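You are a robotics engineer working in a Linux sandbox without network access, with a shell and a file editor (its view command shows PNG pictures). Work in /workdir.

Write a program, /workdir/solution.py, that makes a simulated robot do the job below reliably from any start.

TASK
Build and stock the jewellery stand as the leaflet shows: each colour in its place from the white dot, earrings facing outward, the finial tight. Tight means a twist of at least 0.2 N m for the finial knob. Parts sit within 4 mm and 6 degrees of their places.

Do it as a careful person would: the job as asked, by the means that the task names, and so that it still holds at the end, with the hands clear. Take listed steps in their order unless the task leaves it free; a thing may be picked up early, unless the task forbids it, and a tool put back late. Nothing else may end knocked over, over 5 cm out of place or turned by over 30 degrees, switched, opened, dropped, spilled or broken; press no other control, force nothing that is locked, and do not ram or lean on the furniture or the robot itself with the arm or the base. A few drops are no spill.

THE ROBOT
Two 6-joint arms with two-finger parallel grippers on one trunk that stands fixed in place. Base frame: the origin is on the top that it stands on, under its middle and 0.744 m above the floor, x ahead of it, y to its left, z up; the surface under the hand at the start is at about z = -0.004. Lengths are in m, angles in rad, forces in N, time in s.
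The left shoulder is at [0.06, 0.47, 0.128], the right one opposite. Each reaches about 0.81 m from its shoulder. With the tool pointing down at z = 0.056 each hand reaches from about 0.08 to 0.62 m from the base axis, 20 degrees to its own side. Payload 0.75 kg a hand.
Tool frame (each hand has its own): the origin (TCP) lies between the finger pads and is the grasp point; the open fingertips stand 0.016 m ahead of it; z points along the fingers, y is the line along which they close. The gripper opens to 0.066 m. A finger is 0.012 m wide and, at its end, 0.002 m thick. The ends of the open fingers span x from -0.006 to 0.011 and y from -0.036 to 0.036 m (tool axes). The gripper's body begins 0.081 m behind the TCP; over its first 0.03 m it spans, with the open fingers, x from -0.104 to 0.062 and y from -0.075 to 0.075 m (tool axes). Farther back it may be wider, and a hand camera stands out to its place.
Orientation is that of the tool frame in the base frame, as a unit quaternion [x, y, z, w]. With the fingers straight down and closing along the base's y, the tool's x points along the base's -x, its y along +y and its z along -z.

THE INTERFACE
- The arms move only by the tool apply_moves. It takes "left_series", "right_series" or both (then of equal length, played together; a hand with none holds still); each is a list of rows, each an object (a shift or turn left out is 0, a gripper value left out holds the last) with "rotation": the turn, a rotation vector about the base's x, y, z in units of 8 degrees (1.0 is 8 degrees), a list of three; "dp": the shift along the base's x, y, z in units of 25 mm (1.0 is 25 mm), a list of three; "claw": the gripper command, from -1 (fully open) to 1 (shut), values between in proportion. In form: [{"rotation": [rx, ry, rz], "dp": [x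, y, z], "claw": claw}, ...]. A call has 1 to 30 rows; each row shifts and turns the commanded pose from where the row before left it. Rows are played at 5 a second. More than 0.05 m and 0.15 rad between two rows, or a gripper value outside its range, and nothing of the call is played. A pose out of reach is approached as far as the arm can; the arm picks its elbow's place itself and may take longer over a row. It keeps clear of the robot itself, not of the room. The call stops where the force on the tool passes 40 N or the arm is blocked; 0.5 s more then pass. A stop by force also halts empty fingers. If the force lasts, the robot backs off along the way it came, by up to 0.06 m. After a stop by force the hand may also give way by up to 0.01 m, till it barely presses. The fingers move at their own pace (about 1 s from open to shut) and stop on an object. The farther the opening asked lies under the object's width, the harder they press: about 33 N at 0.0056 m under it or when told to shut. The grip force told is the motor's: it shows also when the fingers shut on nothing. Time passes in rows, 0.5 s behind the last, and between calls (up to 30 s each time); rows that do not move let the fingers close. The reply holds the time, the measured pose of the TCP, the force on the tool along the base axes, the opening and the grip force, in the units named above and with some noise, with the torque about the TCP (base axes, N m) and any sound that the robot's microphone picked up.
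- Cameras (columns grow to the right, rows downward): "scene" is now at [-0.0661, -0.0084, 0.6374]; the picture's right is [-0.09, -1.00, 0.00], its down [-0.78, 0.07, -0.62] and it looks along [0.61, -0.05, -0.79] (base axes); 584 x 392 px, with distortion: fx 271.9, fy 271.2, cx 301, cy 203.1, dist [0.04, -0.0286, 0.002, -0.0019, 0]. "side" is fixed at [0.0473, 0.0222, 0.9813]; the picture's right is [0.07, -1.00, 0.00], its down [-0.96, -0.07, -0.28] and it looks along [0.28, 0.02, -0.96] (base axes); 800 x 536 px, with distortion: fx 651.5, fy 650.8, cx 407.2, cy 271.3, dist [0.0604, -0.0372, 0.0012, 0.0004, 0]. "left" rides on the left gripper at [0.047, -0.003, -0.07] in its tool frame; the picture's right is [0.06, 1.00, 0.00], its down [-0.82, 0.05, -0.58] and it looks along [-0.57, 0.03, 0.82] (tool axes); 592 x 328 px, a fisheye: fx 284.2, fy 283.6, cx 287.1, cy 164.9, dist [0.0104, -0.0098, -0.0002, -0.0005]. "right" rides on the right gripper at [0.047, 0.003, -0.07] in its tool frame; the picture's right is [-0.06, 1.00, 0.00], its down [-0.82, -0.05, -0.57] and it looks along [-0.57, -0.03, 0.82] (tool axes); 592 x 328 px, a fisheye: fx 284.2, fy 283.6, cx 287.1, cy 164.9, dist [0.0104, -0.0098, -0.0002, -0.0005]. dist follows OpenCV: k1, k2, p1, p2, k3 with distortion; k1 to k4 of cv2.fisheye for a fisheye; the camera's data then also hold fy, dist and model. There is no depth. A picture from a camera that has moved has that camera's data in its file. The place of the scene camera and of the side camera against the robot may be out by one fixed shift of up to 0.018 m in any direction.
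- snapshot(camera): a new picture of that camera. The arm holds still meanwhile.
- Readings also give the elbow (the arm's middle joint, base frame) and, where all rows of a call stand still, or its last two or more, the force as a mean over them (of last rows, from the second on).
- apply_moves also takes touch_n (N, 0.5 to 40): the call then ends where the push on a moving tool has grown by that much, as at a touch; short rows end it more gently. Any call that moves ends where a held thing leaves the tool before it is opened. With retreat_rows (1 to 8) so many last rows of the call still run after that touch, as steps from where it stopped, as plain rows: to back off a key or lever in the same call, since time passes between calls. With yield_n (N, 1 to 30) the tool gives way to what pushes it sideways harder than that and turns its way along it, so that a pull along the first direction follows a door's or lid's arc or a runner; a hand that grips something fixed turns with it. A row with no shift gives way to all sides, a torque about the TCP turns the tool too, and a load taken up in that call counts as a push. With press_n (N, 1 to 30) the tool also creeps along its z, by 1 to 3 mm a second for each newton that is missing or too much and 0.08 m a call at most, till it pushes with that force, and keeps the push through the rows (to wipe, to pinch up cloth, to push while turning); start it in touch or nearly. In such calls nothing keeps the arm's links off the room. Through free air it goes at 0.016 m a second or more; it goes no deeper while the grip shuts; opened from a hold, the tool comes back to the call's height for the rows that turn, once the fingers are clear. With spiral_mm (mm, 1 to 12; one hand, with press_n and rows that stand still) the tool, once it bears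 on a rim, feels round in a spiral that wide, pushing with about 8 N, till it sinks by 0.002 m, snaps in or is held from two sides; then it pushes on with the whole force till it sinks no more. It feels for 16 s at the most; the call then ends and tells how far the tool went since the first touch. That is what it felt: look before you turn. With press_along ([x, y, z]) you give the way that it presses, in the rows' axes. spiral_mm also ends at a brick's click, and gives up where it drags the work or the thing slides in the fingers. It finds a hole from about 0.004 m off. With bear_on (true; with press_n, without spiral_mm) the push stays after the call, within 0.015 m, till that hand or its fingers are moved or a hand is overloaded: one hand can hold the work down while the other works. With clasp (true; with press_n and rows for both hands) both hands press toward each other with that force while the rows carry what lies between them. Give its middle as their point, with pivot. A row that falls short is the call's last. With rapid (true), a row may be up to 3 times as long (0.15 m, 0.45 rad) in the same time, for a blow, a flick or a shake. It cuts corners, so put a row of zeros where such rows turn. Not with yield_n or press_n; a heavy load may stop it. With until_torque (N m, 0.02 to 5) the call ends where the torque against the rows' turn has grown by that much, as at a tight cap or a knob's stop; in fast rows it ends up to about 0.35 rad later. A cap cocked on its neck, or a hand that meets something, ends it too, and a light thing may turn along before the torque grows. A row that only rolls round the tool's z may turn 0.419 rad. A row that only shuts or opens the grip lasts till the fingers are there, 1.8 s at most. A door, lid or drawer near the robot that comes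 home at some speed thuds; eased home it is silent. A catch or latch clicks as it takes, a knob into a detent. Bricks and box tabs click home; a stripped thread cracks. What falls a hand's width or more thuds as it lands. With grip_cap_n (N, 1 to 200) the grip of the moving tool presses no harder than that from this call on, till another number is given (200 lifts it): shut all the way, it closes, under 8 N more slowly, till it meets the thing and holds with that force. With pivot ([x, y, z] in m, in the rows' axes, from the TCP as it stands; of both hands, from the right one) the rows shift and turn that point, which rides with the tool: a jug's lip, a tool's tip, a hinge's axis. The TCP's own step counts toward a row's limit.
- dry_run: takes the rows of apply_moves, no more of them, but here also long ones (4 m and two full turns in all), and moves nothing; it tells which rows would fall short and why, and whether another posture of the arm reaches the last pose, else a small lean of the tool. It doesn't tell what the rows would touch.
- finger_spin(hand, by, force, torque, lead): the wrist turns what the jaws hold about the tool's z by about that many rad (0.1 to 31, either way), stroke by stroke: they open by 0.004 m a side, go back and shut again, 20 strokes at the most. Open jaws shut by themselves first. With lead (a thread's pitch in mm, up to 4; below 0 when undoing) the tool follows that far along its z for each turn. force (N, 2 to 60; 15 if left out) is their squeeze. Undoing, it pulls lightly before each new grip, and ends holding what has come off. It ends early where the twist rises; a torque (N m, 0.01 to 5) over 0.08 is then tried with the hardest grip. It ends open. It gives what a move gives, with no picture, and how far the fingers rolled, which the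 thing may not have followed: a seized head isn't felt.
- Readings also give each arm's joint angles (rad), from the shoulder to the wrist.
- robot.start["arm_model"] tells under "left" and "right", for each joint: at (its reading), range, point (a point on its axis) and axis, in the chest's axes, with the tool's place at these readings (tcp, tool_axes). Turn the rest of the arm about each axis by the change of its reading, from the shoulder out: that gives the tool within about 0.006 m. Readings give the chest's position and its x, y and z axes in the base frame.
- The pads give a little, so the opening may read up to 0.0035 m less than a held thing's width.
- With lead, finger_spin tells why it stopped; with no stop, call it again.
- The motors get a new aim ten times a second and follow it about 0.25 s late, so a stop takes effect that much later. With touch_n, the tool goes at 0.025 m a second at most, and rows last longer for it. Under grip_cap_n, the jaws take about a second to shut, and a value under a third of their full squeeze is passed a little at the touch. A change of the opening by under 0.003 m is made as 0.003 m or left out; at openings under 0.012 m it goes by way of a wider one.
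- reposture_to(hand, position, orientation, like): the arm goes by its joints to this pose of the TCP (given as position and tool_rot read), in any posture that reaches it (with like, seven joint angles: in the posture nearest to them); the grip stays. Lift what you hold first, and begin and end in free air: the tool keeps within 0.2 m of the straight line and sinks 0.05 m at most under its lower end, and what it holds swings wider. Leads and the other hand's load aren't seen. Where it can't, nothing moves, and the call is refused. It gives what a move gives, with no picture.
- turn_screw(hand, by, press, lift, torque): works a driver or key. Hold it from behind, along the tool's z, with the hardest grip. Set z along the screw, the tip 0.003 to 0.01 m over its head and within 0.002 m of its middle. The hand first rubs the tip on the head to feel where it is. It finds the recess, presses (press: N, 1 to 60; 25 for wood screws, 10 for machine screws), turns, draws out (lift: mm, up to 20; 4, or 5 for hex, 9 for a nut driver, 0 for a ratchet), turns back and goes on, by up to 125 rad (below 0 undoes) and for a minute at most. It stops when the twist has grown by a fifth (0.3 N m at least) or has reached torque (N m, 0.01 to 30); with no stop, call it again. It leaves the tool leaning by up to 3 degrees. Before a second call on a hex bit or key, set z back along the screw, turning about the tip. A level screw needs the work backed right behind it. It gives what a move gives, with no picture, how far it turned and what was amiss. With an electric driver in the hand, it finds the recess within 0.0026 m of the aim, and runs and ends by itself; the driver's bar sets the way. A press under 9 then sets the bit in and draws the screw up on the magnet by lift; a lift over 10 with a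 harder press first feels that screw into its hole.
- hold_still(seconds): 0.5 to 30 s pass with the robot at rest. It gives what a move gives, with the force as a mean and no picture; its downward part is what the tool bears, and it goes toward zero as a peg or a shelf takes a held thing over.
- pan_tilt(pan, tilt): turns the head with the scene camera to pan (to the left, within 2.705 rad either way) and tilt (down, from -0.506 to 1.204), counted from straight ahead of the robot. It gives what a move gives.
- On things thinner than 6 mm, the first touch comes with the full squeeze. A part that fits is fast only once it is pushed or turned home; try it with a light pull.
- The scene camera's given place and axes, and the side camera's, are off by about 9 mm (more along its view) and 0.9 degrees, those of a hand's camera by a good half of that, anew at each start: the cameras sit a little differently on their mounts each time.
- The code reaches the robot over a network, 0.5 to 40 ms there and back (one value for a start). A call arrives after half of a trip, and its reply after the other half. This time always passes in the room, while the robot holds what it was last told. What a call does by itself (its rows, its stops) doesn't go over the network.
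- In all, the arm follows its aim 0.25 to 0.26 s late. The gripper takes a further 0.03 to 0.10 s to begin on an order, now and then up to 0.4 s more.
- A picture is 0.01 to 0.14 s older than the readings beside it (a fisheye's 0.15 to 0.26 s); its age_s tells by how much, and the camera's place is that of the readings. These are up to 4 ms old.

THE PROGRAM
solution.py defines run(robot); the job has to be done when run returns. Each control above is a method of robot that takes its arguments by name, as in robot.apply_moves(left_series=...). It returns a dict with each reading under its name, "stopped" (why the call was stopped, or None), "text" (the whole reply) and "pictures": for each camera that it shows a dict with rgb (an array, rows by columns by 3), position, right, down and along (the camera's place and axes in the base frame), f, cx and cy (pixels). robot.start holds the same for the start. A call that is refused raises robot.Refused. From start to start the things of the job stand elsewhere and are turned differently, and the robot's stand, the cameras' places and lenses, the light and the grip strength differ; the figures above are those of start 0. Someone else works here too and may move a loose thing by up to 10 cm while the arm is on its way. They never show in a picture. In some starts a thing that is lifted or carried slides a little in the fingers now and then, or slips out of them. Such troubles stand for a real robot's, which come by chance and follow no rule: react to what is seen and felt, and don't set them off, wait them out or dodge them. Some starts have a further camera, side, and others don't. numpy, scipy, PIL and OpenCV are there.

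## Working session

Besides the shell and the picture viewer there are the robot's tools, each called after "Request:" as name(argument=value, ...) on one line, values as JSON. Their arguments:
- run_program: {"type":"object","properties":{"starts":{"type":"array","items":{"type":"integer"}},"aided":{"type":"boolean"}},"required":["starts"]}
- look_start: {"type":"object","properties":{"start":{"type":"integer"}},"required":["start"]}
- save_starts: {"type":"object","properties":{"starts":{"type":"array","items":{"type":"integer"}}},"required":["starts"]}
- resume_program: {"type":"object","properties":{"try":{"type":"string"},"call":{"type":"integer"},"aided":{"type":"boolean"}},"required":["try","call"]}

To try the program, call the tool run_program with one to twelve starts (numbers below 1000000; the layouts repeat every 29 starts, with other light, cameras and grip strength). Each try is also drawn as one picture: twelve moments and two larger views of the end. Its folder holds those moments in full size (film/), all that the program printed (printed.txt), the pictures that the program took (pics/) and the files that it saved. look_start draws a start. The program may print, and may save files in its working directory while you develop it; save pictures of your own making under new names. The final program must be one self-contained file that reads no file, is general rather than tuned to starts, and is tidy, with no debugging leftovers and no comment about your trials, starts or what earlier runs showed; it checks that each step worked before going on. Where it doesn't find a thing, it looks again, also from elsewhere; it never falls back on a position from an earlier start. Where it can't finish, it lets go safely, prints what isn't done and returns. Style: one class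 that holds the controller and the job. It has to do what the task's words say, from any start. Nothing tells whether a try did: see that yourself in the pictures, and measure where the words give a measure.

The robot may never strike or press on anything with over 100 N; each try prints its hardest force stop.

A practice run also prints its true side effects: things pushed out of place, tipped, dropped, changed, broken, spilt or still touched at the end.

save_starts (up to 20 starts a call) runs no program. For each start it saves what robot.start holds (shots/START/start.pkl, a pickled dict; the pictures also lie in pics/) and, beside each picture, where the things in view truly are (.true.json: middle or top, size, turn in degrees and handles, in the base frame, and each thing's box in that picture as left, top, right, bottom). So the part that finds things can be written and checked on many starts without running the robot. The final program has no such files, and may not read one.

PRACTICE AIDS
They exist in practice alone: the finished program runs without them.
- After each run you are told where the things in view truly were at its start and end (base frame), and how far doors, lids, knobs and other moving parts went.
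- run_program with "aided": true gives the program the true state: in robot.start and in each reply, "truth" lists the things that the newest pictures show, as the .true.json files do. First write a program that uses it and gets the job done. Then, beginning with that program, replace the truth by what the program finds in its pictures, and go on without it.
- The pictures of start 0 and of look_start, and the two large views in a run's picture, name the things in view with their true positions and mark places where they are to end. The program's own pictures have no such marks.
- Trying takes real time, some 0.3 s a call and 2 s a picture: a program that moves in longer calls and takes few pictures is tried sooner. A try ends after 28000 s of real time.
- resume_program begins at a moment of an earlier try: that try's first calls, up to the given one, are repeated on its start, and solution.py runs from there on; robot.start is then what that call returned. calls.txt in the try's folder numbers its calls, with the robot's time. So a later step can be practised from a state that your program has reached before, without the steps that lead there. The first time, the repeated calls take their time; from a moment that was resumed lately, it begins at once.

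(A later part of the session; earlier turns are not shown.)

```bash
cd /workdir; wc -l runs/018_start17/log.txt; sed -n 60,260p runs/018_start17/log.txt | cut -c1-220
```

```text
261 runs/018_start17/log.txt
47 t596   slide  [0.1 0.4 3. ] F [-2. -8.  0.] o23.8 rel [0.3 0.4 4. ] tilt 0.2
47 t596 M [0.09, 0.0, 0.05] None []
48 t597   slide  [-0.7 -0.5  1.1] F [-1. -3. -0.] o23.8 rel [-0.5 -0.1  5.1] tilt 0.1
49 t598   fingers 39.7 0.0
50 t598   see sign 0.78 len434 sur1.7  [ 0.1 -0.1 -0.3  0.  -0.1 -0.3] #9
51 t602   slide  [ 0.6 -0.1  3.3] F [-4. -8. -3.] o39.7 rel [0.6 0.1 7.3] tilt 0.4
52 t603   slide  [0.3 0.1 2.1] F [-1. -2. -0.] o39.7 rel [0.5 0.2 6.2] tilt 0.4
53 t604   slide  [-0.  -1.   2.8] F [-3. -6. -3.] o39.7 rel [-0.  -1.   6.8] tilt 0.1
54 t606   slide  [ 0.4 -0.1  1.2] F [1. 3. 3.] o39.7 rel [ 0.4 -0.1  5.2] tilt 0.2
55 t607   fingers 23.8 32.4
56 t607   see finial 0.76 len316 sur2.2  [ 0.  -0.3 -1.2  0.   0.   0. ] #10
57 t610   slide  [ 0.1 -0.2  3. ] F [3. 7. 6.] o23.8 rel [0.1 0.1 4.2] tilt 0.5
57 t610 M [-0.1, 0.01, 0.06] None []
58 t612   slide  [ 0.2 -0.4  2.7] F [-2. -7. -0.] o23.8 rel [ 0.3 -0.1  3.9] tilt 0.6
58 t612 M [0.04, -0.04, 0.06] None []
59 t615   slide  [ 0.9 -0.8  3.1] F [-1. -8.  0.] o23.8 rel [ 1.  -0.5  4. ] tilt 0.6
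59 t615 M [0.03, -0.08, 0.07] None []
60 t616   slide  [ 0.3  0.2 -0. ] F [1. 6. 7.] o23.5 rel [ 1.5 -0.   3.9] tilt 1.1
61 t617   fingers 39.7 0.1
62 t617   see sign 0.85 len403 sur0.6  [-0.1  0.1 -0.2  0.   0.  -0.1] #11
63 t620   slide  [ 0.1 -0.6  0.7] F [-4. -8. -3.] o39.7 rel [ 0.1 -0.6  4.5] tilt 0.0
64 t622   slide  [0.3 0.5 0.9] F [-2. -5. -2.] o39.7 rel [0.4 0.7 4.7] tilt 0.4
65 t623   slide  [ 0.1 -0.1  0.3] F [-4. -9. -4.] o39.7 rel [ 0.1 -0.1  4.1] tilt 0.1
66 t624   fingers 24.1 33.1
67 t624   see finial 0.78 len317 sur0.6  [-0.2  0.1 -0.3 -0.  -0.  -0. ] #12
68 t627   slide  [ 0.  -0.4  3. ] F [3. 7. 7.] o24.1 rel [-0.  -0.1  3.9] tilt 0.7
68 t627 M [-0.16, 0.0, 0.05] None []
69 t629   slide  [ 0.6 -0.3  2.9] F [-2. -7. -0.] o24.1 rel [ 0.5 -0.1  3.8] tilt 0.5
69 t629 M [0.09, -0.05, 0.0] None []
70 t631   slide  [ 1.6 -0.8  3.1] F [-1. -8. -0.] o24.1 rel [ 1.6 -0.2  3.9] tilt 1.0
70 t631 M [-0.01, -0.07, 0.13] None []
71 t633   slide  [ 1.   0.7 -0.1] F [1. 6. 8.] o23.8 rel [2.9 0.7 3.8] tilt 1.4
72 t634   fingers 40.0 0.0
73 t634   see sign 0.83 len421 sur1.3  [ 0.2  0.2  0.3 -0.  -0.   0.2] #13
74 t637   slide  [0.3 0.2 0.3] F [-4. -8. -3.] o40.0 rel [0.3 0.1 4.2] tilt 0.1
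75 t639   slide  [ 0.2  0.  -0.6] F [ 1.  3. -0.] o40.0 rel [ 0.1 -0.2  3.3] tilt 0.2
76 t640   fingers 23.8 33.8
77 t640   see finial 0.76 len312 sur1.1  [ 0.3 -0.5  0.4 -0.1 -0.2 -0. ] #14
78 t642   slide  [-0.3 -0.3  3. ] F [3. 8. 6.] o24.1 rel [-0.3  0.1  3.2] tilt 0.8
78 t642 M [-0.13, -0.01, 0.1] None []
79 t644   slide  [ 0.9 -0.   2.8] F [-2. -8. -0.] o23.8 rel [1.  0.3 3. ] tilt 0.7
79 t644 M [0.04, -0.06, 0.04] None []
80 t647   slide  [ 1.1 -0.6  3.2] F [-1. -9. -0.] o23.8 rel [ 1.3 -0.2  3.2] tilt 0.8
80 t647 M [-0.07, -0.08, 0.11] None []
81 t648   slide  [ 0.5  0.3 -0. ] F [2. 7. 9.] o23.8 rel [2.  0.3 3.1] tilt 1.3
82 t649   fingers 40.0 0.0
83 t649   see sign 0.87 len410 sur0.5  [ 0.1 -0.1 -0.1 -0.  -0.  -0. ] #15
84 t653   slide  [-0.4 -0.3  0.1] F [-4. -8. -3.] o40.0 rel [-0.4 -0.3  3.1] tilt 0.2
85 t654   slide  [-0.3  0.   0.3] F [-3. -7. -3.] o40.0 rel [-0.3  0.1  3.2] tilt 0.3
86 t655   fingers 24.1 33.2
87 t655   see finial 0.77 len317 sur0.5  [-0.3 -0.1 -0.   0.1  0.   0. ] #16
88 t658   slide  [0.  0.2 2.9] F [3. 7. 6.] o24.1 rel [0.  0.5 3.1] tilt 0.5
88 t658 M [-0.15, 0.08, 0.04] None []
89 t660   slide  [1.  0.7 3.2] F [-2. -7. -0.] o24.1 rel [1.1 1.  3.3] tilt 0.6
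89 t660 M [0.06, -0.1, 0.06] None []
90 t662   slide  [1.1 0.1 3. ] F [-1. -8. -0.] o24.1 rel [1.3 0.3 3.2] tilt 0.5
90 t662 M [-0.15, -0.13, 0.07] None []
91 t664   slide  [ 0.8  0.6 -0.1] F [1. 4. 7.] o23.8 rel [2.3 1.1 3.1] tilt 1.0
92 t665   fingers 40.0 0.0
93 t665   see sign 0.82 len420 sur0.7  [ 0.1  0.2 -0.1  0.  -0.  -0. ] #17
94 t668   slide  [ 0.1  0.4 -0. ] F [-4. -8. -3.] o40.0 rel [0.1 0.3 3.2] tilt 0.0
95 t670   slide  [ 0.   0.6 -5.9] F [3. 8. 2.] o40.0 rel [-0.1  0.4 -2.6] tilt 0.4
96 t671   slide  [ 0.   0.6 -0.5] F [3. 8. 2.] o40.0 rel [0.  0.6 2.8] tilt 0.1
97 t672   fingers 23.8 33.3
98 t672   see finial 0.77 len322 sur1.3  [ 0.2 -0.4 -0.5  0.1 -0.1  0. ] #18
99 t675   slide  [-0.1 -0.   2.7] F [3. 8. 6.] o24.1 rel [-0.1  0.3  2.7] tilt 0.6
99 t675 M [-0.15, -0.03, 0.0] None []
100 t677   slide  [0.8 0.4 3. ] F [-1. -6.  0.] o23.8 rel [0.9 0.7 2.7] tilt 0.5
100 t677 M [0.08, -0.09, 0.06] None []
101 t679   slide  [ 0.9 -0.6  3.2] F [-1. -7.  0.] o23.8 rel [ 1.1 -0.4  2.8] tilt 0.5
101 t679 M [-0.12, -0.02, 0.06] None []
102 t681   slide  [ 0.9  0.4 -0.1] F [1. 5. 6.] o23.8 rel [2.2 0.1 2.8] tilt 0.9
103 t682   fingers 40.0 0.1
104 t682   see sign 0.87 len390 sur0.5  [-0.1 -0.2  0.1 -0.  -0.  -0.1] #19
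105 t685   slide  [ 0.5 -0.6  2. ] F [-4. -8. -4.] o40.0 rel [ 0.6 -0.6  4.7] tilt 0.1
106 t687   slide  [ 0.4 -0.4  2.2] F [1. 3. 1.] o40.0 rel [ 0.5 -0.4  4.9] tilt 0.1
107 t688   slide  [ 0.5  0.5 -5.2] F [4. 9. 3.] o40.0 rel [ 0.4  0.4 -2.5] tilt 0.3
108 t689   slide  [ 0.1 -0.  -2. ] F [ 1.  2. -1.] o40.0 rel [ 0.  -0.1  0.7] tilt 0.1
109 t691   fingers 24.1 32.9
110 t691   see finial 0.77 len317 sur1.2  [-0.1  0.4  0.5  0.  -0.   0. ] #20
111 t693   slide  [-1.   0.7  2.8] F [3. 7. 5.] o24.1 rel [-0.9  0.9  2.7] tilt 0.5
111 t693 M [-0.18, 0.16, 0.05] None []
112 t695   slide  [-0.2 -0.   3.1] F [-1. -7.  0.] o24.1 rel [-0.1  0.3  2.8] tilt 0.6
112 t695 M [0.12, -0.06, 0.02] None []
113 t698   slide  [-1.2 -0.   2.9] F [-1. -8.  0.] o24.1 rel [-1.   0.   2.7] tilt 0.3
113 t698 M [0.15, -0.03, 0.08] None []
114 t699   slide  [-0.1  0.   0.1] F [0. 2. 0.] o24.1 rel [-1.1  0.1  2.8] tilt 0.3
115 t700   fingers 40.0 0.1
116 t700   see sign 0.77 len409 sur2.0  [ 0.  -0.1 -0.3  0.  -0.1 -0.3] #21
117 t704   slide  [-0.7 -1.3  3.1] F [-4. -8. -3.] o40.0 rel [-0.6 -1.2  5.9] tilt 0.3
118 t705   slide  [-0.1  1.1  2.6] F [-2. -4. -1.] o40.0 rel [-0.1  1.4  5.4] tilt 0.7
119 t706   slide  [-0.2 -0.9 -0.2] F [-0.  0.  1.] o40.0 rel [-0.2 -1.   2.7] tilt 0.1
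120 t707   slide  [ 0.3  0.6 -0.8] F [-0. -0.  0.] o40.0 rel [0.3 0.7 2. ] tilt 0.2
121 t709   fingers 24.1 32.9
122 t709   see finial 0.77 len318 sur0.6  [ 0.2 -0.1  0.3  0.1  0.  -0. ] #22
123 t711   slide  [0.3 0.1 3. ] F [3. 8. 6.] o24.1 rel [0.3 0.3 2.7] tilt 0.5
123 t711 M [-0.13, -0.02, 0.03] None []
124 t714   slide  [0.4 0.1 2.9] F [-1. -7. -0.] o24.1 rel [0.6 0.2 2.7] tilt 0.4
124 t714 M [0.13, -0.15, 0.03] None []
125 t716   slide  [1.  0.1 3.2] F [-1. -9. -0.] o24.1 rel [1.1 0.2 2.8] tilt 0.4
125 t716 M [-0.05, -0.06, 0.06] None []
126 t717   slide  [ 0.1  0.3 -0. ] F [1. 3. 1.] o24.1 rel [1.3 0.5 2.8] tilt 0.4
127 t718   fingers 40.0 0.0
128 t718   see sign 0.84 len411 sur1.1  [ 0.2 -0.   0.4 -0.  -0.   0.1] #23
129 t722   slide  [-0.   0.   1.1] F [-4. -8. -4.] o40.0 rel [-0.   0.1  3.8] tilt 0.2
130 t723   slide  [-0.   0.1  0.6] F [0. 1. 2.] o40.0 rel [0.  0.2 3.3] tilt 0.2
131 t724   fingers 23.8 33.1
132 t724   see finial 0.75 len322 sur1.7  [-0.2 -0.1 -1.   0.1  0.  -0. ] #24
133 t727   slide  [-0.4  0.1  3.1] F [3. 7. 6.] o23.8 rel [-0.5  0.6  2.5] tilt 0.8
133 t727 M [-0.08, 0.0, 0.1] None []
134 t730   slide  [ 0.2 -0.2  3.1] F [-1. -5. -1.] o23.8 rel [0.3 0.  2.6] tilt 0.5
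134 t730 M [0.08, -0.18, 0.05] None []
135 t732   slide  [ 0.9 -1.6  2.9] F [-1. -8. -1.] o23.8 rel [ 1.  -1.4  2.5] tilt 0.6
135 t732 M [-0.06, -0.07, 0.05] None []
136 t733   slide  [ 0.4  0.4 -0. ] F [1. 7. 7.] o23.8 rel [ 1.6 -0.8  2.4] tilt 0.9
137 t734   fingers 40.0 0.1
138 t734   see sign 0.86 len401 sur1.0  [-0.1  0.2  0.1 -0.   0.   0.1] #25
139 t738   slide  [-1.  -0.8  0.9] F [-4. -8. -4.] o40.0 rel [-1.1 -0.8  3.5] tilt 0.2
140 t739   slide  [-0.8 -0.4  1.4] F [-4. -9. -4.] o40.0 rel [-0.8 -0.4  4.1] tilt 0.1
141 t741   slide  [-0.4  0.7 -0.4] F [-1. -2.  1.] o40.0 rel [-0.4  0.8  2.2] tilt 0.3
142 t742   fingers 24.1 32.4
143 t742   see finial 0.77 len315 sur1.5  [-0.1  0.   0.9  0.2  0.1  0. ] #26
144 t745   slide  [ 0.4 -0.2  3.1] F [3. 8. 7.] o24.1 rel [0.6 0.1 1.9] tilt 0.6
144 t745 M [-0.1, -0.05, 0.0] None []
145 t747   slide  [ 1.  -1.2  2.9] F [-1. -4.  0.] o24.1 rel [ 1.1 -0.8  1.8] tilt 0.6
145 t747 M [0.12, -0.14, 0.03] None []
146 t750   slide  [ 0.5 -1.   3.1] F [-1. -8.  0.] o23.8 rel [ 0.6 -0.8  1.9] tilt 0.4
146 t750 M [-0.06, -0.01, 0.05] None []
147 t751   slide  [ 0.7  0.5 -0. ] F [0. 1. 4.] o23.8 rel [ 1.4 -0.   1.9] tilt 0.8
148 t752   fingers 40.0 0.0
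149 t752   see sign 0.86 len410 sur0.7  [-0.2 -0.2 -0.2 -0.   0.  -0. ] #27
150 t755   slide  [ 0.4 -0.9  1.4] F [-4. -8. -4.] o40.0 rel [ 0.4 -1.   3.3] tilt 0.2
151 t757   slide  [ 0.1  0.4 -4. ] F [1. 2. 0.] o40.0 rel [ 0.   0.3 -2.1] tilt 0.1
152 t758   slide  [-0.  -0.5 -3.8] F [-0.  0. -2.] o40.0 rel [-0.1 -0.8 -2. ] tilt 0.3
153 t759   slide  [ 0.2 -0.1 -2.1] F [ 0. -1. -2.] o40.0 rel [ 0.2 -0.2 -0.2] tilt 0.1
154 t760   fingers 24.1 32.7
155 t760   see finial 0.74 len311 sur2.9  [ 0.2  0.5  1.6  0.1 -0.1 -0. ] #28
156 t763   slide  [-0.4  0.5  2.8] F [3. 8. 5.] o24.1 rel [-0.3  0.6  1.5] tilt 0.3
156 t763 M [-0.06, 0.15, 0.04] None []
157 t766   slide  [ 0.2 -0.5  3. ] F [-2. -7.  0.] o24.1 rel [ 0.3 -0.3  1.5] tilt 0.4
157 t766 M [0.05, -0.1, 0.06] None []
158 t768   slide  [0.5 0.  3.1] F [-0. -4.  0.] o24.1 rel [0.6 0.1 1.6] tilt 0.3
158 t768 M [-0.15, 0.0, 0.04] None []
159 t769   slide  [ 0.2  0.4 -0.1] F [1. 4. 4.] o24.1 rel [0.8 0.5 1.5] tilt 0.4
160 t770   fingers 40.0 0.0
161 t770   see sign 0.79 len415 sur2.0  [ 0.5  0.3 -0.1  0.  -0.1 -0.1] #29
162 t774   slide  [0.3 0.1 2. ] F [-3. -7. -3.] o40.0 rel [0.3 0.4 3.5] tilt 0.5
163 t775   slide  [-0.1  0.3  3. ] F [-2. -5. -2.] o40.0 rel [-0.1  0.3  4.5] tilt 0.3
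164 t776   slide  [ 0.1 -0.3 -3.1] F [3. 7. 2.] o40.0 rel [ 0.  -0.6 -1.5] tilt 0.4
165 t778   slide  [0.8 1.5 1.2] F [3. 8. 2.] o40.0 rel [0.9 1.7 2.7] tilt 0.5
166 t779   fingers 24.1 33.2
167 t779   see finial 0.75 len316 sur2.0  [ 0.1 -0.8 -0.7  0.   0.1 -0. ] #30
168 t781   slide  [ 0.3 -0.7  2.9] F [3. 8. 6.] o24.1 rel [ 0.5 -0.5  1.8] tilt 0.6
168 t781 M [-0.17, 0.0, 0.09] None []
169 t784   slide  [ 0.4 -0.9  2.8] F [-2. -8.  0.] o23.8 rel [ 0.5 -0.7  1.5] tilt 0.5
169 t784 M [0.04, -0.13, 0.03] None []
170 t786   slide  [ 0.9 -0.9  3. ] F [-1. -8.  0.] o23.8 rel [ 0.9 -0.8  1.5] tilt 0.4
170 t786 M [0.04, -0.08, 0.08] None []
171 t787   slide  [ 0.4  0.5 -0. ] F [1. 6. 5.] o23.8 rel [ 1.4 -0.2  1.5] tilt 0.5
172 t788   fingers 39.7 0.1
173 t788   see sign 0.85 len399 sur1.5  [-0.3 -0.4  0.2 -0.   0.   0. ] #31
174 t792   slide  [ 0.5 -1.1  1.5] F [-4. -8. -4.] o39.7 rel [ 0.5 -1.   3. ] tilt 0.4
175 t793   slide  [ 0.4 -1.   1.1] F [-3. -7. -3.] o39.7 rel [ 0.4 -0.9  2.7] tilt 0.3
176 t794   slide  [-0.4  0.5  0.5] F [-1. -3. -0.] o39.7 rel [-0.4  0.5  2. ] tilt 0.1
177 t796   fingers 23.8 32.9
178 t796   see finial 0.78 len313 sur1.0  [-0.1 -0.3 -0.4 -0.   0.   0. ] #32
179 t799   slide  [-0.2 -0.2  2.9] F [3. 8. 6.] o23.8 rel [-0.3 -0.1  1.5] tilt 0.4
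179 t799 M [-0.15, 0.03, 0.01] None []
180 t801   slide  [ 0.2 -0.8  2.8] F [-1. -7.  0.] o23.8 rel [ 0.2 -0.7  1.3] tilt 0.3
180 t801 M [0.08, -0.06, 0.01] None []
181 t803   slide  [ 0.7 -1.1  3.1] F [-1. -9. -0.] o23.8 rel [ 0.7 -0.8  1.4] tilt 0.7
181 t803 M [-0.05, -0.09, 0.07] None []
182 t805   slide  [ 1.   0.4 -0. ] F [1. 6. 8.] o23.8 rel [ 1.8 -0.2  1.4] tilt 1.1
183 t806   fingers 39.7 0.0
184 t806   see sign 0.86 len404 sur1.3  [0.1 0.2 0.3 0.  0.  0.2] #33
185 t809   slide  [-1.3 -1.   0.7] F [-4. -8. -4.] o39.7 rel [-1.3 -1.   2. ] tilt 0.1
186 t811   slide  [-1.3 -0.7 -0.4] F [-4. -9. -3.] o39.7 rel [-1.3 -0.7  0.9] tilt 0.0
187 t812   slide  [-0.  -0.2  0.2] F [-4. -9. -4.] o39.7 rel [ 0.  -0.2  1.5] tilt 0.1
188 t813   fingers 24.1 33.2
189 t813   see finial 0.80 len321 sur1.1  [-0.2 -0.2 -0.5 -0.1  0.   0. ] #34
190 t814 time: 814.1
left_position: [0.2627, 0.4911, 0.3453]
left_tool_rot: [-0.051, 0.994, 0.003, 0.095]
left_wrist_force: [3.0, -0.5, 3.3]
left_mean force: [3.14, -0.48, 2.41]
left_moment: [0.03, -0.1, 0.05]
left_opening: 0.038
left_gripper_force: 0.2
left_joint angles: [-0.106, -0.55, 0.0, 1.686, 0.003, 1.815, -0.003]
left_elbow: [-0.0449, 0.459, 0.4151]
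right_position: [0.2262, 0.0608, 0.2175]
right_tool_rot: [0.861, -0.479, -0.147, -0.09]
right_wrist_force: [-3.9, -8.4, 0.2]
right_mean force: [-3.76, -8.61, -0.05]
right_moment: [0.07, -0.08, -0.02]
right_opening: 0.0241
right_gripper_force: 33.0
right_joint angles: [1.171, 0.606, 0.0, 0.749, 0.272, 1.573, -0.927]
right_elbow: [0.1461, -0.2681, 0.3409]
chest position: [-0.0001, -0.0, 0.128]
chest axes: [[1.0, 0.0, 0.0], [0.0, 1.0, 0.0], [0.0, 0.0, 1.0]]
```

```bash
cd /workdir/dev/src; cat 1_geom.py 2_shapes.py 3z_job.py
```

```text
"""Builds and stocks the jewellery stand.

The parts are found and measured by fitting the edges of their shapes to camera pictures.
One Kalman filter holds their poses together with the errors of the arms and cameras.
Each part is looked at before it is taken, in the fingers, and again once it is let go.
"""
from contextlib import suppress
from itertools import islice
from types import SimpleNamespace as Record

import cv2
import numpy as np
from scipy.optimize import linear_sum_assignment
from scipy.spatial.transform import Rotation

MM, DEG = 1e-3, np.pi / 180
UP = np.array([0.0, 0.0, 1.0])


# Poses are 4 x 4 matrices; these helpers take single ones or stacks of them.

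def norm(v):
    return np.sqrt(np.einsum("...i,...i", v, v))


def unit(v):
    return v / (norm(v)[..., None] + 1e-12)


def frame(p=(0, 0, 0), R=np.eye(3)):
    p = np.asarray(p, float)
    M = np.zeros(np.broadcast_shapes(p.shape[:-1], R.shape[:-2]) + (4, 4))
    M[..., :3, :3], M[..., :3, 3], M[..., 3, 3] = R, p, 1
    return M


def turn(axis, angle):
    i, j = (axis + 1) % 3, (axis + 2) % 3
    M = np.zeros(np.shape(angle) + (4, 4)) + np.eye(4)
    M[..., i, i] = M[..., j, j] = np.cos(angle)
    M[..., j, i], M[..., i, j] = np.sin(angle), -np.sin(angle)
    return M


def motion(x):
    """The pose for a shift and a rotation vector, given as six numbers."""
    x = np.array(x, float)
    R = Rotation.from_rotvec(x[..., 3:].reshape(-1, 3)).as_matrix()
    return frame(x[..., :3], R.reshape(x.shape[:-1] + (3, 3)))


def twist(M):
    """The shift and rotation vector of a pose."""
    w = Rotation.from_matrix(M[..., :3, :3].reshape(-1, 3, 3)).as_rotvec()
    return np.concatenate([M[..., :3, 3], w.reshape(M.shape[:-2] + (3,))], -1)


def inverse(M):
    R = np.swapaxes(M[..., :3, :3], -1, -2)
    return frame(-(R @ M[..., :3, 3:])[..., 0], R)


def carry(M, points):
    """Points (n x 3) moved by a pose, or by each pose of a stack."""
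    return points @ np.swapaxes(M[..., :3, :3], -1, -2) + M[..., None, :3, 3]


def heading(v):
    return np.arctan2(v[..., 1], v[..., 0])


def lean(M):
    return np.arccos(np.clip(M[..., 2, 2], -1, 1))


# The arm: waist, shoulder, elbow, forearm roll, wrist pitch and wrist roll.

JOINTS = [0, 1, 3, 4, 5, 6]
UPPER_ARM, CRANK, FOREARM, HAND = 0.30594, 0.1974, 0.3, 0.1998
LOWER = np.array([-1.9, -1.3, 0.5, -2.7, 0.2, -2.95])
UPPER = np.array([1.9, 1.17, 2.95, 2.7, 2.12, 2.95])
WEIGHTS = (0, 0, 8, 8.3, 0, 3.2)
GIVE = np.array([0, 3.4, 1.7, 12, 8, 0]) * 1e-3
FRICTION_LAG = np.array([2.5, 15.5, 7.5, 2, 3.5, 3]) * 1e-3
WIDEST = 0.066
PAD = np.array([4, 0, 10.5]) * MM
HEAD = np.array([-0.1, 0, 0.6])
PARKED = np.array([-0.1, -0.55, 1.7, 0, 1.8, 0])

# Balls (x, y, z, radius in mm) that cover a shut finger and the rest of the hand.
FINGER_BALLS = np.array([[1, 1.2, 13.5, 2], [7.5, 1.2, 13.5, 2], [-1, 3, 6, 3], [8, 3, 6, 3], [-3, 5.5, -3, 5],
                         [8, 6, -3, 5], [-6, 9, -15, 7], [9, 9, -15, 7], [-10, 13, -30, 10], [9, 13, -30, 10],
                         [-16, 16, -50, 14], [13, 16, -50, 14], [-18, 16, -70, 15], [10, 16, -70, 15]]) * MM
HAND_BALLS = np.array([[0, -55, -103, 27], [0, -20, -103, 27], [0, 20, -103, 27], [0, 55, -103, 27],
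                       [50, 0, -79, 14], [40, 0, -100, 15], [-80, 0, -103, 30], [-45, 0, -125, 22],
                       [0, 0, -140, 40], [0, 0, -195, 55]]) * MM


def links(shoulder, q):
    """The frames of the six links for joint angles q; the last one is the tool's."""
    q = np.moveaxis(np.asarray(q, float), -1, 0)
    waist = shoulder @ turn(2, q[0])
    upper = waist @ turn(1, q[1] + CRANK)
    fore = upper @ frame(UP * UPPER_ARM) @ turn(1, q[2] - CRANK)
    wrist = fore @ frame(UP * FOREARM) @ turn(2, q[3])
    hand = wrist @ turn(1, q[4])
    return [waist, upper, fore, wrist, hand, hand @ frame(UP * HAND) @ turn(2, q[5])]


def joints(M):
    """Joint angles for tool poses in the shoulder's axes, elbow up. A pose out of reach gives angles out of range."""
    wrist = M[..., :3, 3] - HAND * M[..., :3, 2]
    d, waist = norm(wrist), heading(wrist)
    slope = np.arccos(wrist[..., 2] / d)
    spare = UPPER_ARM ** 2 - FOREARM ** 2
    upper = slope - np.arccos(np.clip((d * d + spare) / (2 * UPPER_ARM * d), -1, 1)) - CRANK
    fore = slope + np.arccos(np.clip((d * d - spare) / (2 * FOREARM * d), -1, 1))
    R = turn(1, -fore) @ turn(2, -waist) @ M
    roll = np.arctan2(R[..., 2, 1], -R[..., 2, 0])
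    return np.stack([waist, upper, fore - upper, heading(R[..., :3, 2]), lean(R), roll], -1)


def slack(q):
    """How far the joints are from the nearest limit."""
    return np.minimum(q - LOWER, UPPER - q).min(-1)


def droop(q):
    """How far the joints give way under the arm's weight."""
    frames = links(np.eye(4), q[..., None, :] + np.eye(7, 6, -1) * 1e-4)
    energy = sum(weight * M[..., 2, 3] for weight, M in zip(WEIGHTS, frames))
    return GIVE * (energy[..., :1] - energy[..., 1:]) / 1e-4


def approaches(tilts):
    """Tool orientations: fingers down, turned in steps of 15 degrees, and tilted about the closing line."""
    return turn(2, np.arange(24) * 15 * DEG)[:, None] @ turn(1, np.pi + tilts * DEG)
# Shapes, in mm at nominal size, standing on z = 0. A solid is a box (1, half x, half y, z0, z1) or a
# frustum (0, r0, r1, z0, z1). An edge sample is (point, tangent, polarity, length); polarity 1 marks
# the rim of a darker patch and -1 that of a lighter one.

def line(a, b, step, polarity=0):
    a, b = np.array(a, float), np.array(b, float)
    n = int(np.ceil(norm(b - a) / step))
    t = (np.arange(n)[:, None] + 0.75) / (n + 0.5)
    return np.c_[a + (b - a) * t, np.tile(np.r_[unit(b - a), polarity, norm(b - a) / n], (n, 1))]


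def circle(r, z, step, polarity=0):
    n = max(10, int(2 * np.pi * r / step))
    a, one = (np.arange(n) + 0.5) * 2 * np.pi / n, np.ones(n)
    return np.c_[r * np.cos(a), r * np.sin(a), z * one, -np.sin(a), np.cos(a), 0 * one,
                 polarity * one, 2 * np.pi * r / n * one]


def oblong(x, y, z, step, polarity=0):
    corners = [(-x, -y, z), (x, -y, z), (x, y, z), (-x, y, z)]
    return np.vstack([line(corners[k - 1], corners[k], step, polarity) for k in range(4)])


def around(edges, radius, angles):
    """Copies of edges, set out at a radius in several directions."""
    places = turn(2, np.array(angles) * DEG) @ frame((radius, 0, 0))
    return np.vstack([np.c_[carry(M, edges[:, :3]), edges[:, 3:6] @ M[:3, :3].T, edges[:, 6:]] for M in places])


def shape(step, folds, turned=(), boxes=(), marks=(), crease=0.3):
    """A shape that looks the same in so many turns about its z; 24 stands for a round one."""
    solids, edges, flanks = [(1, *box) for box in boxes], list(marks), [np.zeros((0, 8))]
    for x, y, z0, z1 in boxes:
        edges += [oblong(x, y, z, step) for z in (z0, z1)]
        edges += [line((a, b, z0), (a, b, z1), step) for a in (-x, x) for b in (-y, y)]
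    for profile in turned:
        slopes = np.r_[0, heading(np.diff(profile, axis=0)), np.pi]
        edges += [circle(r, z, step) for (r, z), bend in zip(profile, np.diff(slopes)) if bend > 0.5]
        for (r0, z0), (r1, z1) in zip(profile, profile[1:]):
            if z1 > z0:
                solids.append((0, r0, r1, z0, z1))
                flanks.append(line((r0, 0, z0), (r1, 0, z1), step))
    solids, metres = np.array(solids) * [1, MM, MM, MM, MM], [MM, MM, MM, 1, 1, 1, 1, MM]
    reach = np.where(solids[:, 0], norm(solids[:, 1:3]), solids[:, 1:3].max(1))
    return Record(solids=solids, edges=np.vstack(edges) * metres, flanks=np.vstack(flanks) * metres,
                  folds=folds, crease=crease, height=solids[:, 4].max(), radius=reach.max())


RACK_GRID = [(x, y) for x in (-72.4, 0, 72.4) for y in (-24, 24)]
SHAPES = {
    "base": shape(6, 6, [[(98.6, 1.8), (98.8, 25.5)]],
                  marks=[around(oblong(2, 20.9, 24.5, 4, 1), 71.9, range(0, 360, 60)), oblong(9.35, 9.35, 24.5, 3.3, 1)]),
    "post": shape(3, 4, [[(16, 18), (16, 21.5), (11, 30.5), (11, 91), (16, 99.5), (16, 103)], [(3, 191), (3, 200)]],
                  [(9, 9, 0, 18), (6.1, 6.1, 103, 191)]),
    "tier": shape(4, 4, [[(58.5, 1.8), (58.5, 12.1), (13, 12.1), (13, 62)]],
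                  marks=[oblong(6.3, 6.3, 62, 2.7, 1), around(circle(4.2, 12.1, 3, 1), 43.9, range(45, 360, 90))]),
    "cone": shape(2, 24, [[(3.8, 0), (3.8, 10), (12.45, 10), (12.45, 16), (7.6, 16), (7.6, 25), (5.6, 46.5), (3.1, 50)]]),
    "ring": shape(2, 24, [[(11.65, 0), (11.65, 10)]], marks=[circle(8.9, 10, 2)], crease=1.5),
    "sign": shape(3, 2, boxes=[(46, 11, 0, 26)], marks=[oblong(6.3, 6.3, 26, 2.3, 1)]),
    "card": shape(2, 1, boxes=[(20, 1.5, 0, 60)]),
    "finial": shape(2, 24, [[(9.8, 0), (9.8, 9.6), (8.5, 12), (13.4, 14.7), (13.4, 23.6), (4, 31.2)]]),
    "rack": shape(5, 2, boxes=[(105, 42.3, 0, 19)],
                  marks=[line((x - 20, y, 65), (x + 20, y, 65), 5) for x, y in RACK_GRID]),
    "block": shape(5, 2, boxes=[(82, 50, 0, 23.6)]),
    "trunk": shape(50, 24, [[(62, 0), (62, 20), (50, 20), (50, 70)]]),
    "neck": shape(50, 24, [[(28, 0), (28, 380)]]),
    "pedestal": shape(50, 4, [[(70, 0), (70, 160)]], [(105, 105, 0, 50)]),
}
RING_RIM, RING_HOLE = (circle(r, 10, 3)[:, :3] * MM for r in (10.2, 8.9))
DOT = around(circle(3, 26.5, 2), 88.9, [270])[:, :3] * MM
RACK_SLOTS = frame(np.array([(x, y, 5) for x, y in RACK_GRID]) * MM)
CARD_HEAD = line((-14, 0, 53), (14, 0, 53), 3)[:, :3] * MM
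EARRINGS = np.array([(x, -3, z) for x in (-10, -7, 7, 10) for z in (31, 34, 37)]) * MM


def leaflet(size):
    grid = [line((x, -1, 8), (x, -1, 256 * size), 15) for x in (-65 * size, 65 * size)]
    grid += [line((-192 * size, -1, z * size), (192 * size, -1, z * size), 15) for z in (89, 173, 256)]
    board = shape(15, 1, boxes=[(199 * size, 1, 0, 290 * size)], marks=grid, crease=0.8)
    return board, turn(2, -90 * DEG) @ turn(0, -27 * DEG), 60 * DEG


def tipped(kind, axis, angle, period):
    M = turn(axis, angle * DEG) @ frame(-UP * SHAPES[kind].height / 2)
    return SHAPES[kind], frame(-UP * carry(M, SHAPES[kind].edges[:, :3])[:, 2].min()) @ M, period * DEG


# The ways in which each kind may rest on the table: its shape, its pose, and the range of turns to search.
RESTS = {kind: [(form, frame(), 2 * np.pi / form.folds)] for kind, form in SHAPES.items()}
RESTS["leaflet"] = [leaflet(1.055 ** k) for k in range(5)]
RESTS["block"] += [tipped("block", axis, 90, 180) for axis in (0, 1)]
RESTS["cone"] += [tipped("cone", 1, 102.5, 360)]


def outline(form, eye):
    """The edge samples of a shape, with the flanks of its round solids as seen from eye."""
    r, _, z, dr, _, dz, polarity, length = np.tile(form.flanks, (2, 1)).T
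    graze = (r + dr / dz * (eye[2] - z)) / (norm(eye[:2]) + 1e-9)
    a = heading(eye) + np.repeat([-1, 1], len(form.flanks)) * np.arccos(np.clip(graze, -1, 1))
    c, s = np.cos(a), np.sin(a)
    return np.vstack([form.edges, np.c_[r * c, r * s, z, dr * c, dr * s, dz, polarity, length * (abs(graze) < 0.97)]])


def corners(solid):
    is_box, a, b, z0, z1 = solid
    if is_box:
        return np.array([(x, y, z) for x in (-a, a) for y in (-b, b) for z in (z0, z1)])
    return np.vstack([circle(a, z0, a / 2), circle(b, z1, b / 2)])[:, :3]


def blocked(solids, p, d, skin=0.1 * MM):
    """Which of the segments from p to p + d pass through one of the solids."""
    is_box, a, b, z0, z1 = solids.T[..., None]
    d = np.where(abs(d) < 1e-9, 1e-9, d)

    def between(k, low, high, t0, t1):
        u, v = (low + skin - p[:, k]) / d[:, k], (high - skin - p[:, k]) / d[:, k]
        return np.maximum(t0, np.minimum(u, v)), np.minimum(t1, np.maximum(u, v))

    t0, t1 = between(2, z0, z1, 0, 1)
    enter, leave = between(1, -b, b, *between(0, -a, a, t0, t1))
    speed, taper = norm(d[:, :2]), (b - a) / (z1 - z0)
    nearest = -(p[:, :2] * d[:, :2]).sum(1) / speed ** 2
    miss, growth = norm(p[:, :2] + d[:, :2] * nearest[:, None]), taper * d[:, 2]
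    t = np.clip(nearest + growth * miss / speed / np.sqrt(np.maximum(speed ** 2 - growth ** 2, 1e-18)), t0, t1)
    inside = np.hypot(miss, speed * (t - nearest)) < a + taper * (p[:, 2] - z0) + growth * t - skin
    return np.where(is_box, enter < leave, (t0 < t1) & inside).any(0)


def distance(solids, points):
    """The distance of each point from the nearest of the solids."""
    x, y, z = np.moveaxis(points, -1, 0)
    r, best = np.hypot(x, y), np.inf
    for is_box, a, b, z0, z1 in solids:
        level = np.clip(z, z0, z1)
        if is_box:
            aside = np.hypot(np.maximum(abs(x) - a, 0), np.maximum(abs(y) - b, 0))
        else:
            aside = np.maximum(r - a - (b - a) * (level - z0) / (z1 - z0), 0)
        best = np.minimum(best, aside ** 2 + (z - level) ** 2)
    return np.sqrt(best)
# The job, as the leaflet shows it. Angles count from the base's x, with the white dot at 270 degrees.

LARGE = {"leaflet": 1, "base": 1, "block": 1, "rack": 1, "tier": 1, "sign": 1, "post": 1}
SMALL = {"cone": 4, "ring": 4, "finial": 1}
NEAR = 0.33
CARD_COLOURS = {"green": (75, 130, 50), "blue": (45, 85, 150), "purple": (105, 50, 130),
                "yellow": (205, 165, 30), "orange": (210, 105, 25), "red": (175, 35, 35)}
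RING_COLOURS = {"yellow": (215, 175, 65), "red": (180, 60, 45), "teal": (85, 120, 103), "white": (230, 215, 195)}

# Where each kind is held: the height and the width there (mm), and the steps (of 15 degrees) between the ways to close.
HOLDS = {"card": (56.5, 3, 12), "post": (170, 12.2, 6), "tier": (50, 26, 1), "cone": (25, 15.2, 1),
         "ring": (8.5, 23.3, 1), "sign": (16, 22, 12), "finial": (21, 26.8, 1)}
PECKS = np.array([(0, 0, 0)] + [0.55 * MM * np.sqrt(k) * turn(2, 2.4 * k)[:3, 0] for k in range(24)])
CLEAR = 0.014


def at(angle, radius, height):
    return turn(2, angle * DEG) @ frame((radius * MM, 0, height * MM))


def cards(**angles):
    return [("card", colour, "base", at(a, 71.9, 10.2) @ turn(2, 90 * DEG), 0.015) for colour, a in angles.items()]


# The leaflet's steps. Each part: its kind and colour, what it sits on, its place there, and how deep it goes in.
STEPS = [cards(green=60, blue=120, purple=180),
         cards(yellow=0, orange=300, red=240),
         [("post", None, "base", at(0, 0, 6.5), 0.018)],
         [("tier", None, "post", at(0, 0, 103), 0.088)],
         [("cone", None, "tier", at(a, 43.9, 1.3), 0.01) for a in (135, 45, 315, 225)],
         [("ring", colour, "tier", at(a, 43.9, 17.4), 0.034) for colour, a in zip(RING_COLOURS, (135, 45, 315, 225))],
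         [("sign", None, "post", at(0, 0, 164.4), 0.026)]]
```

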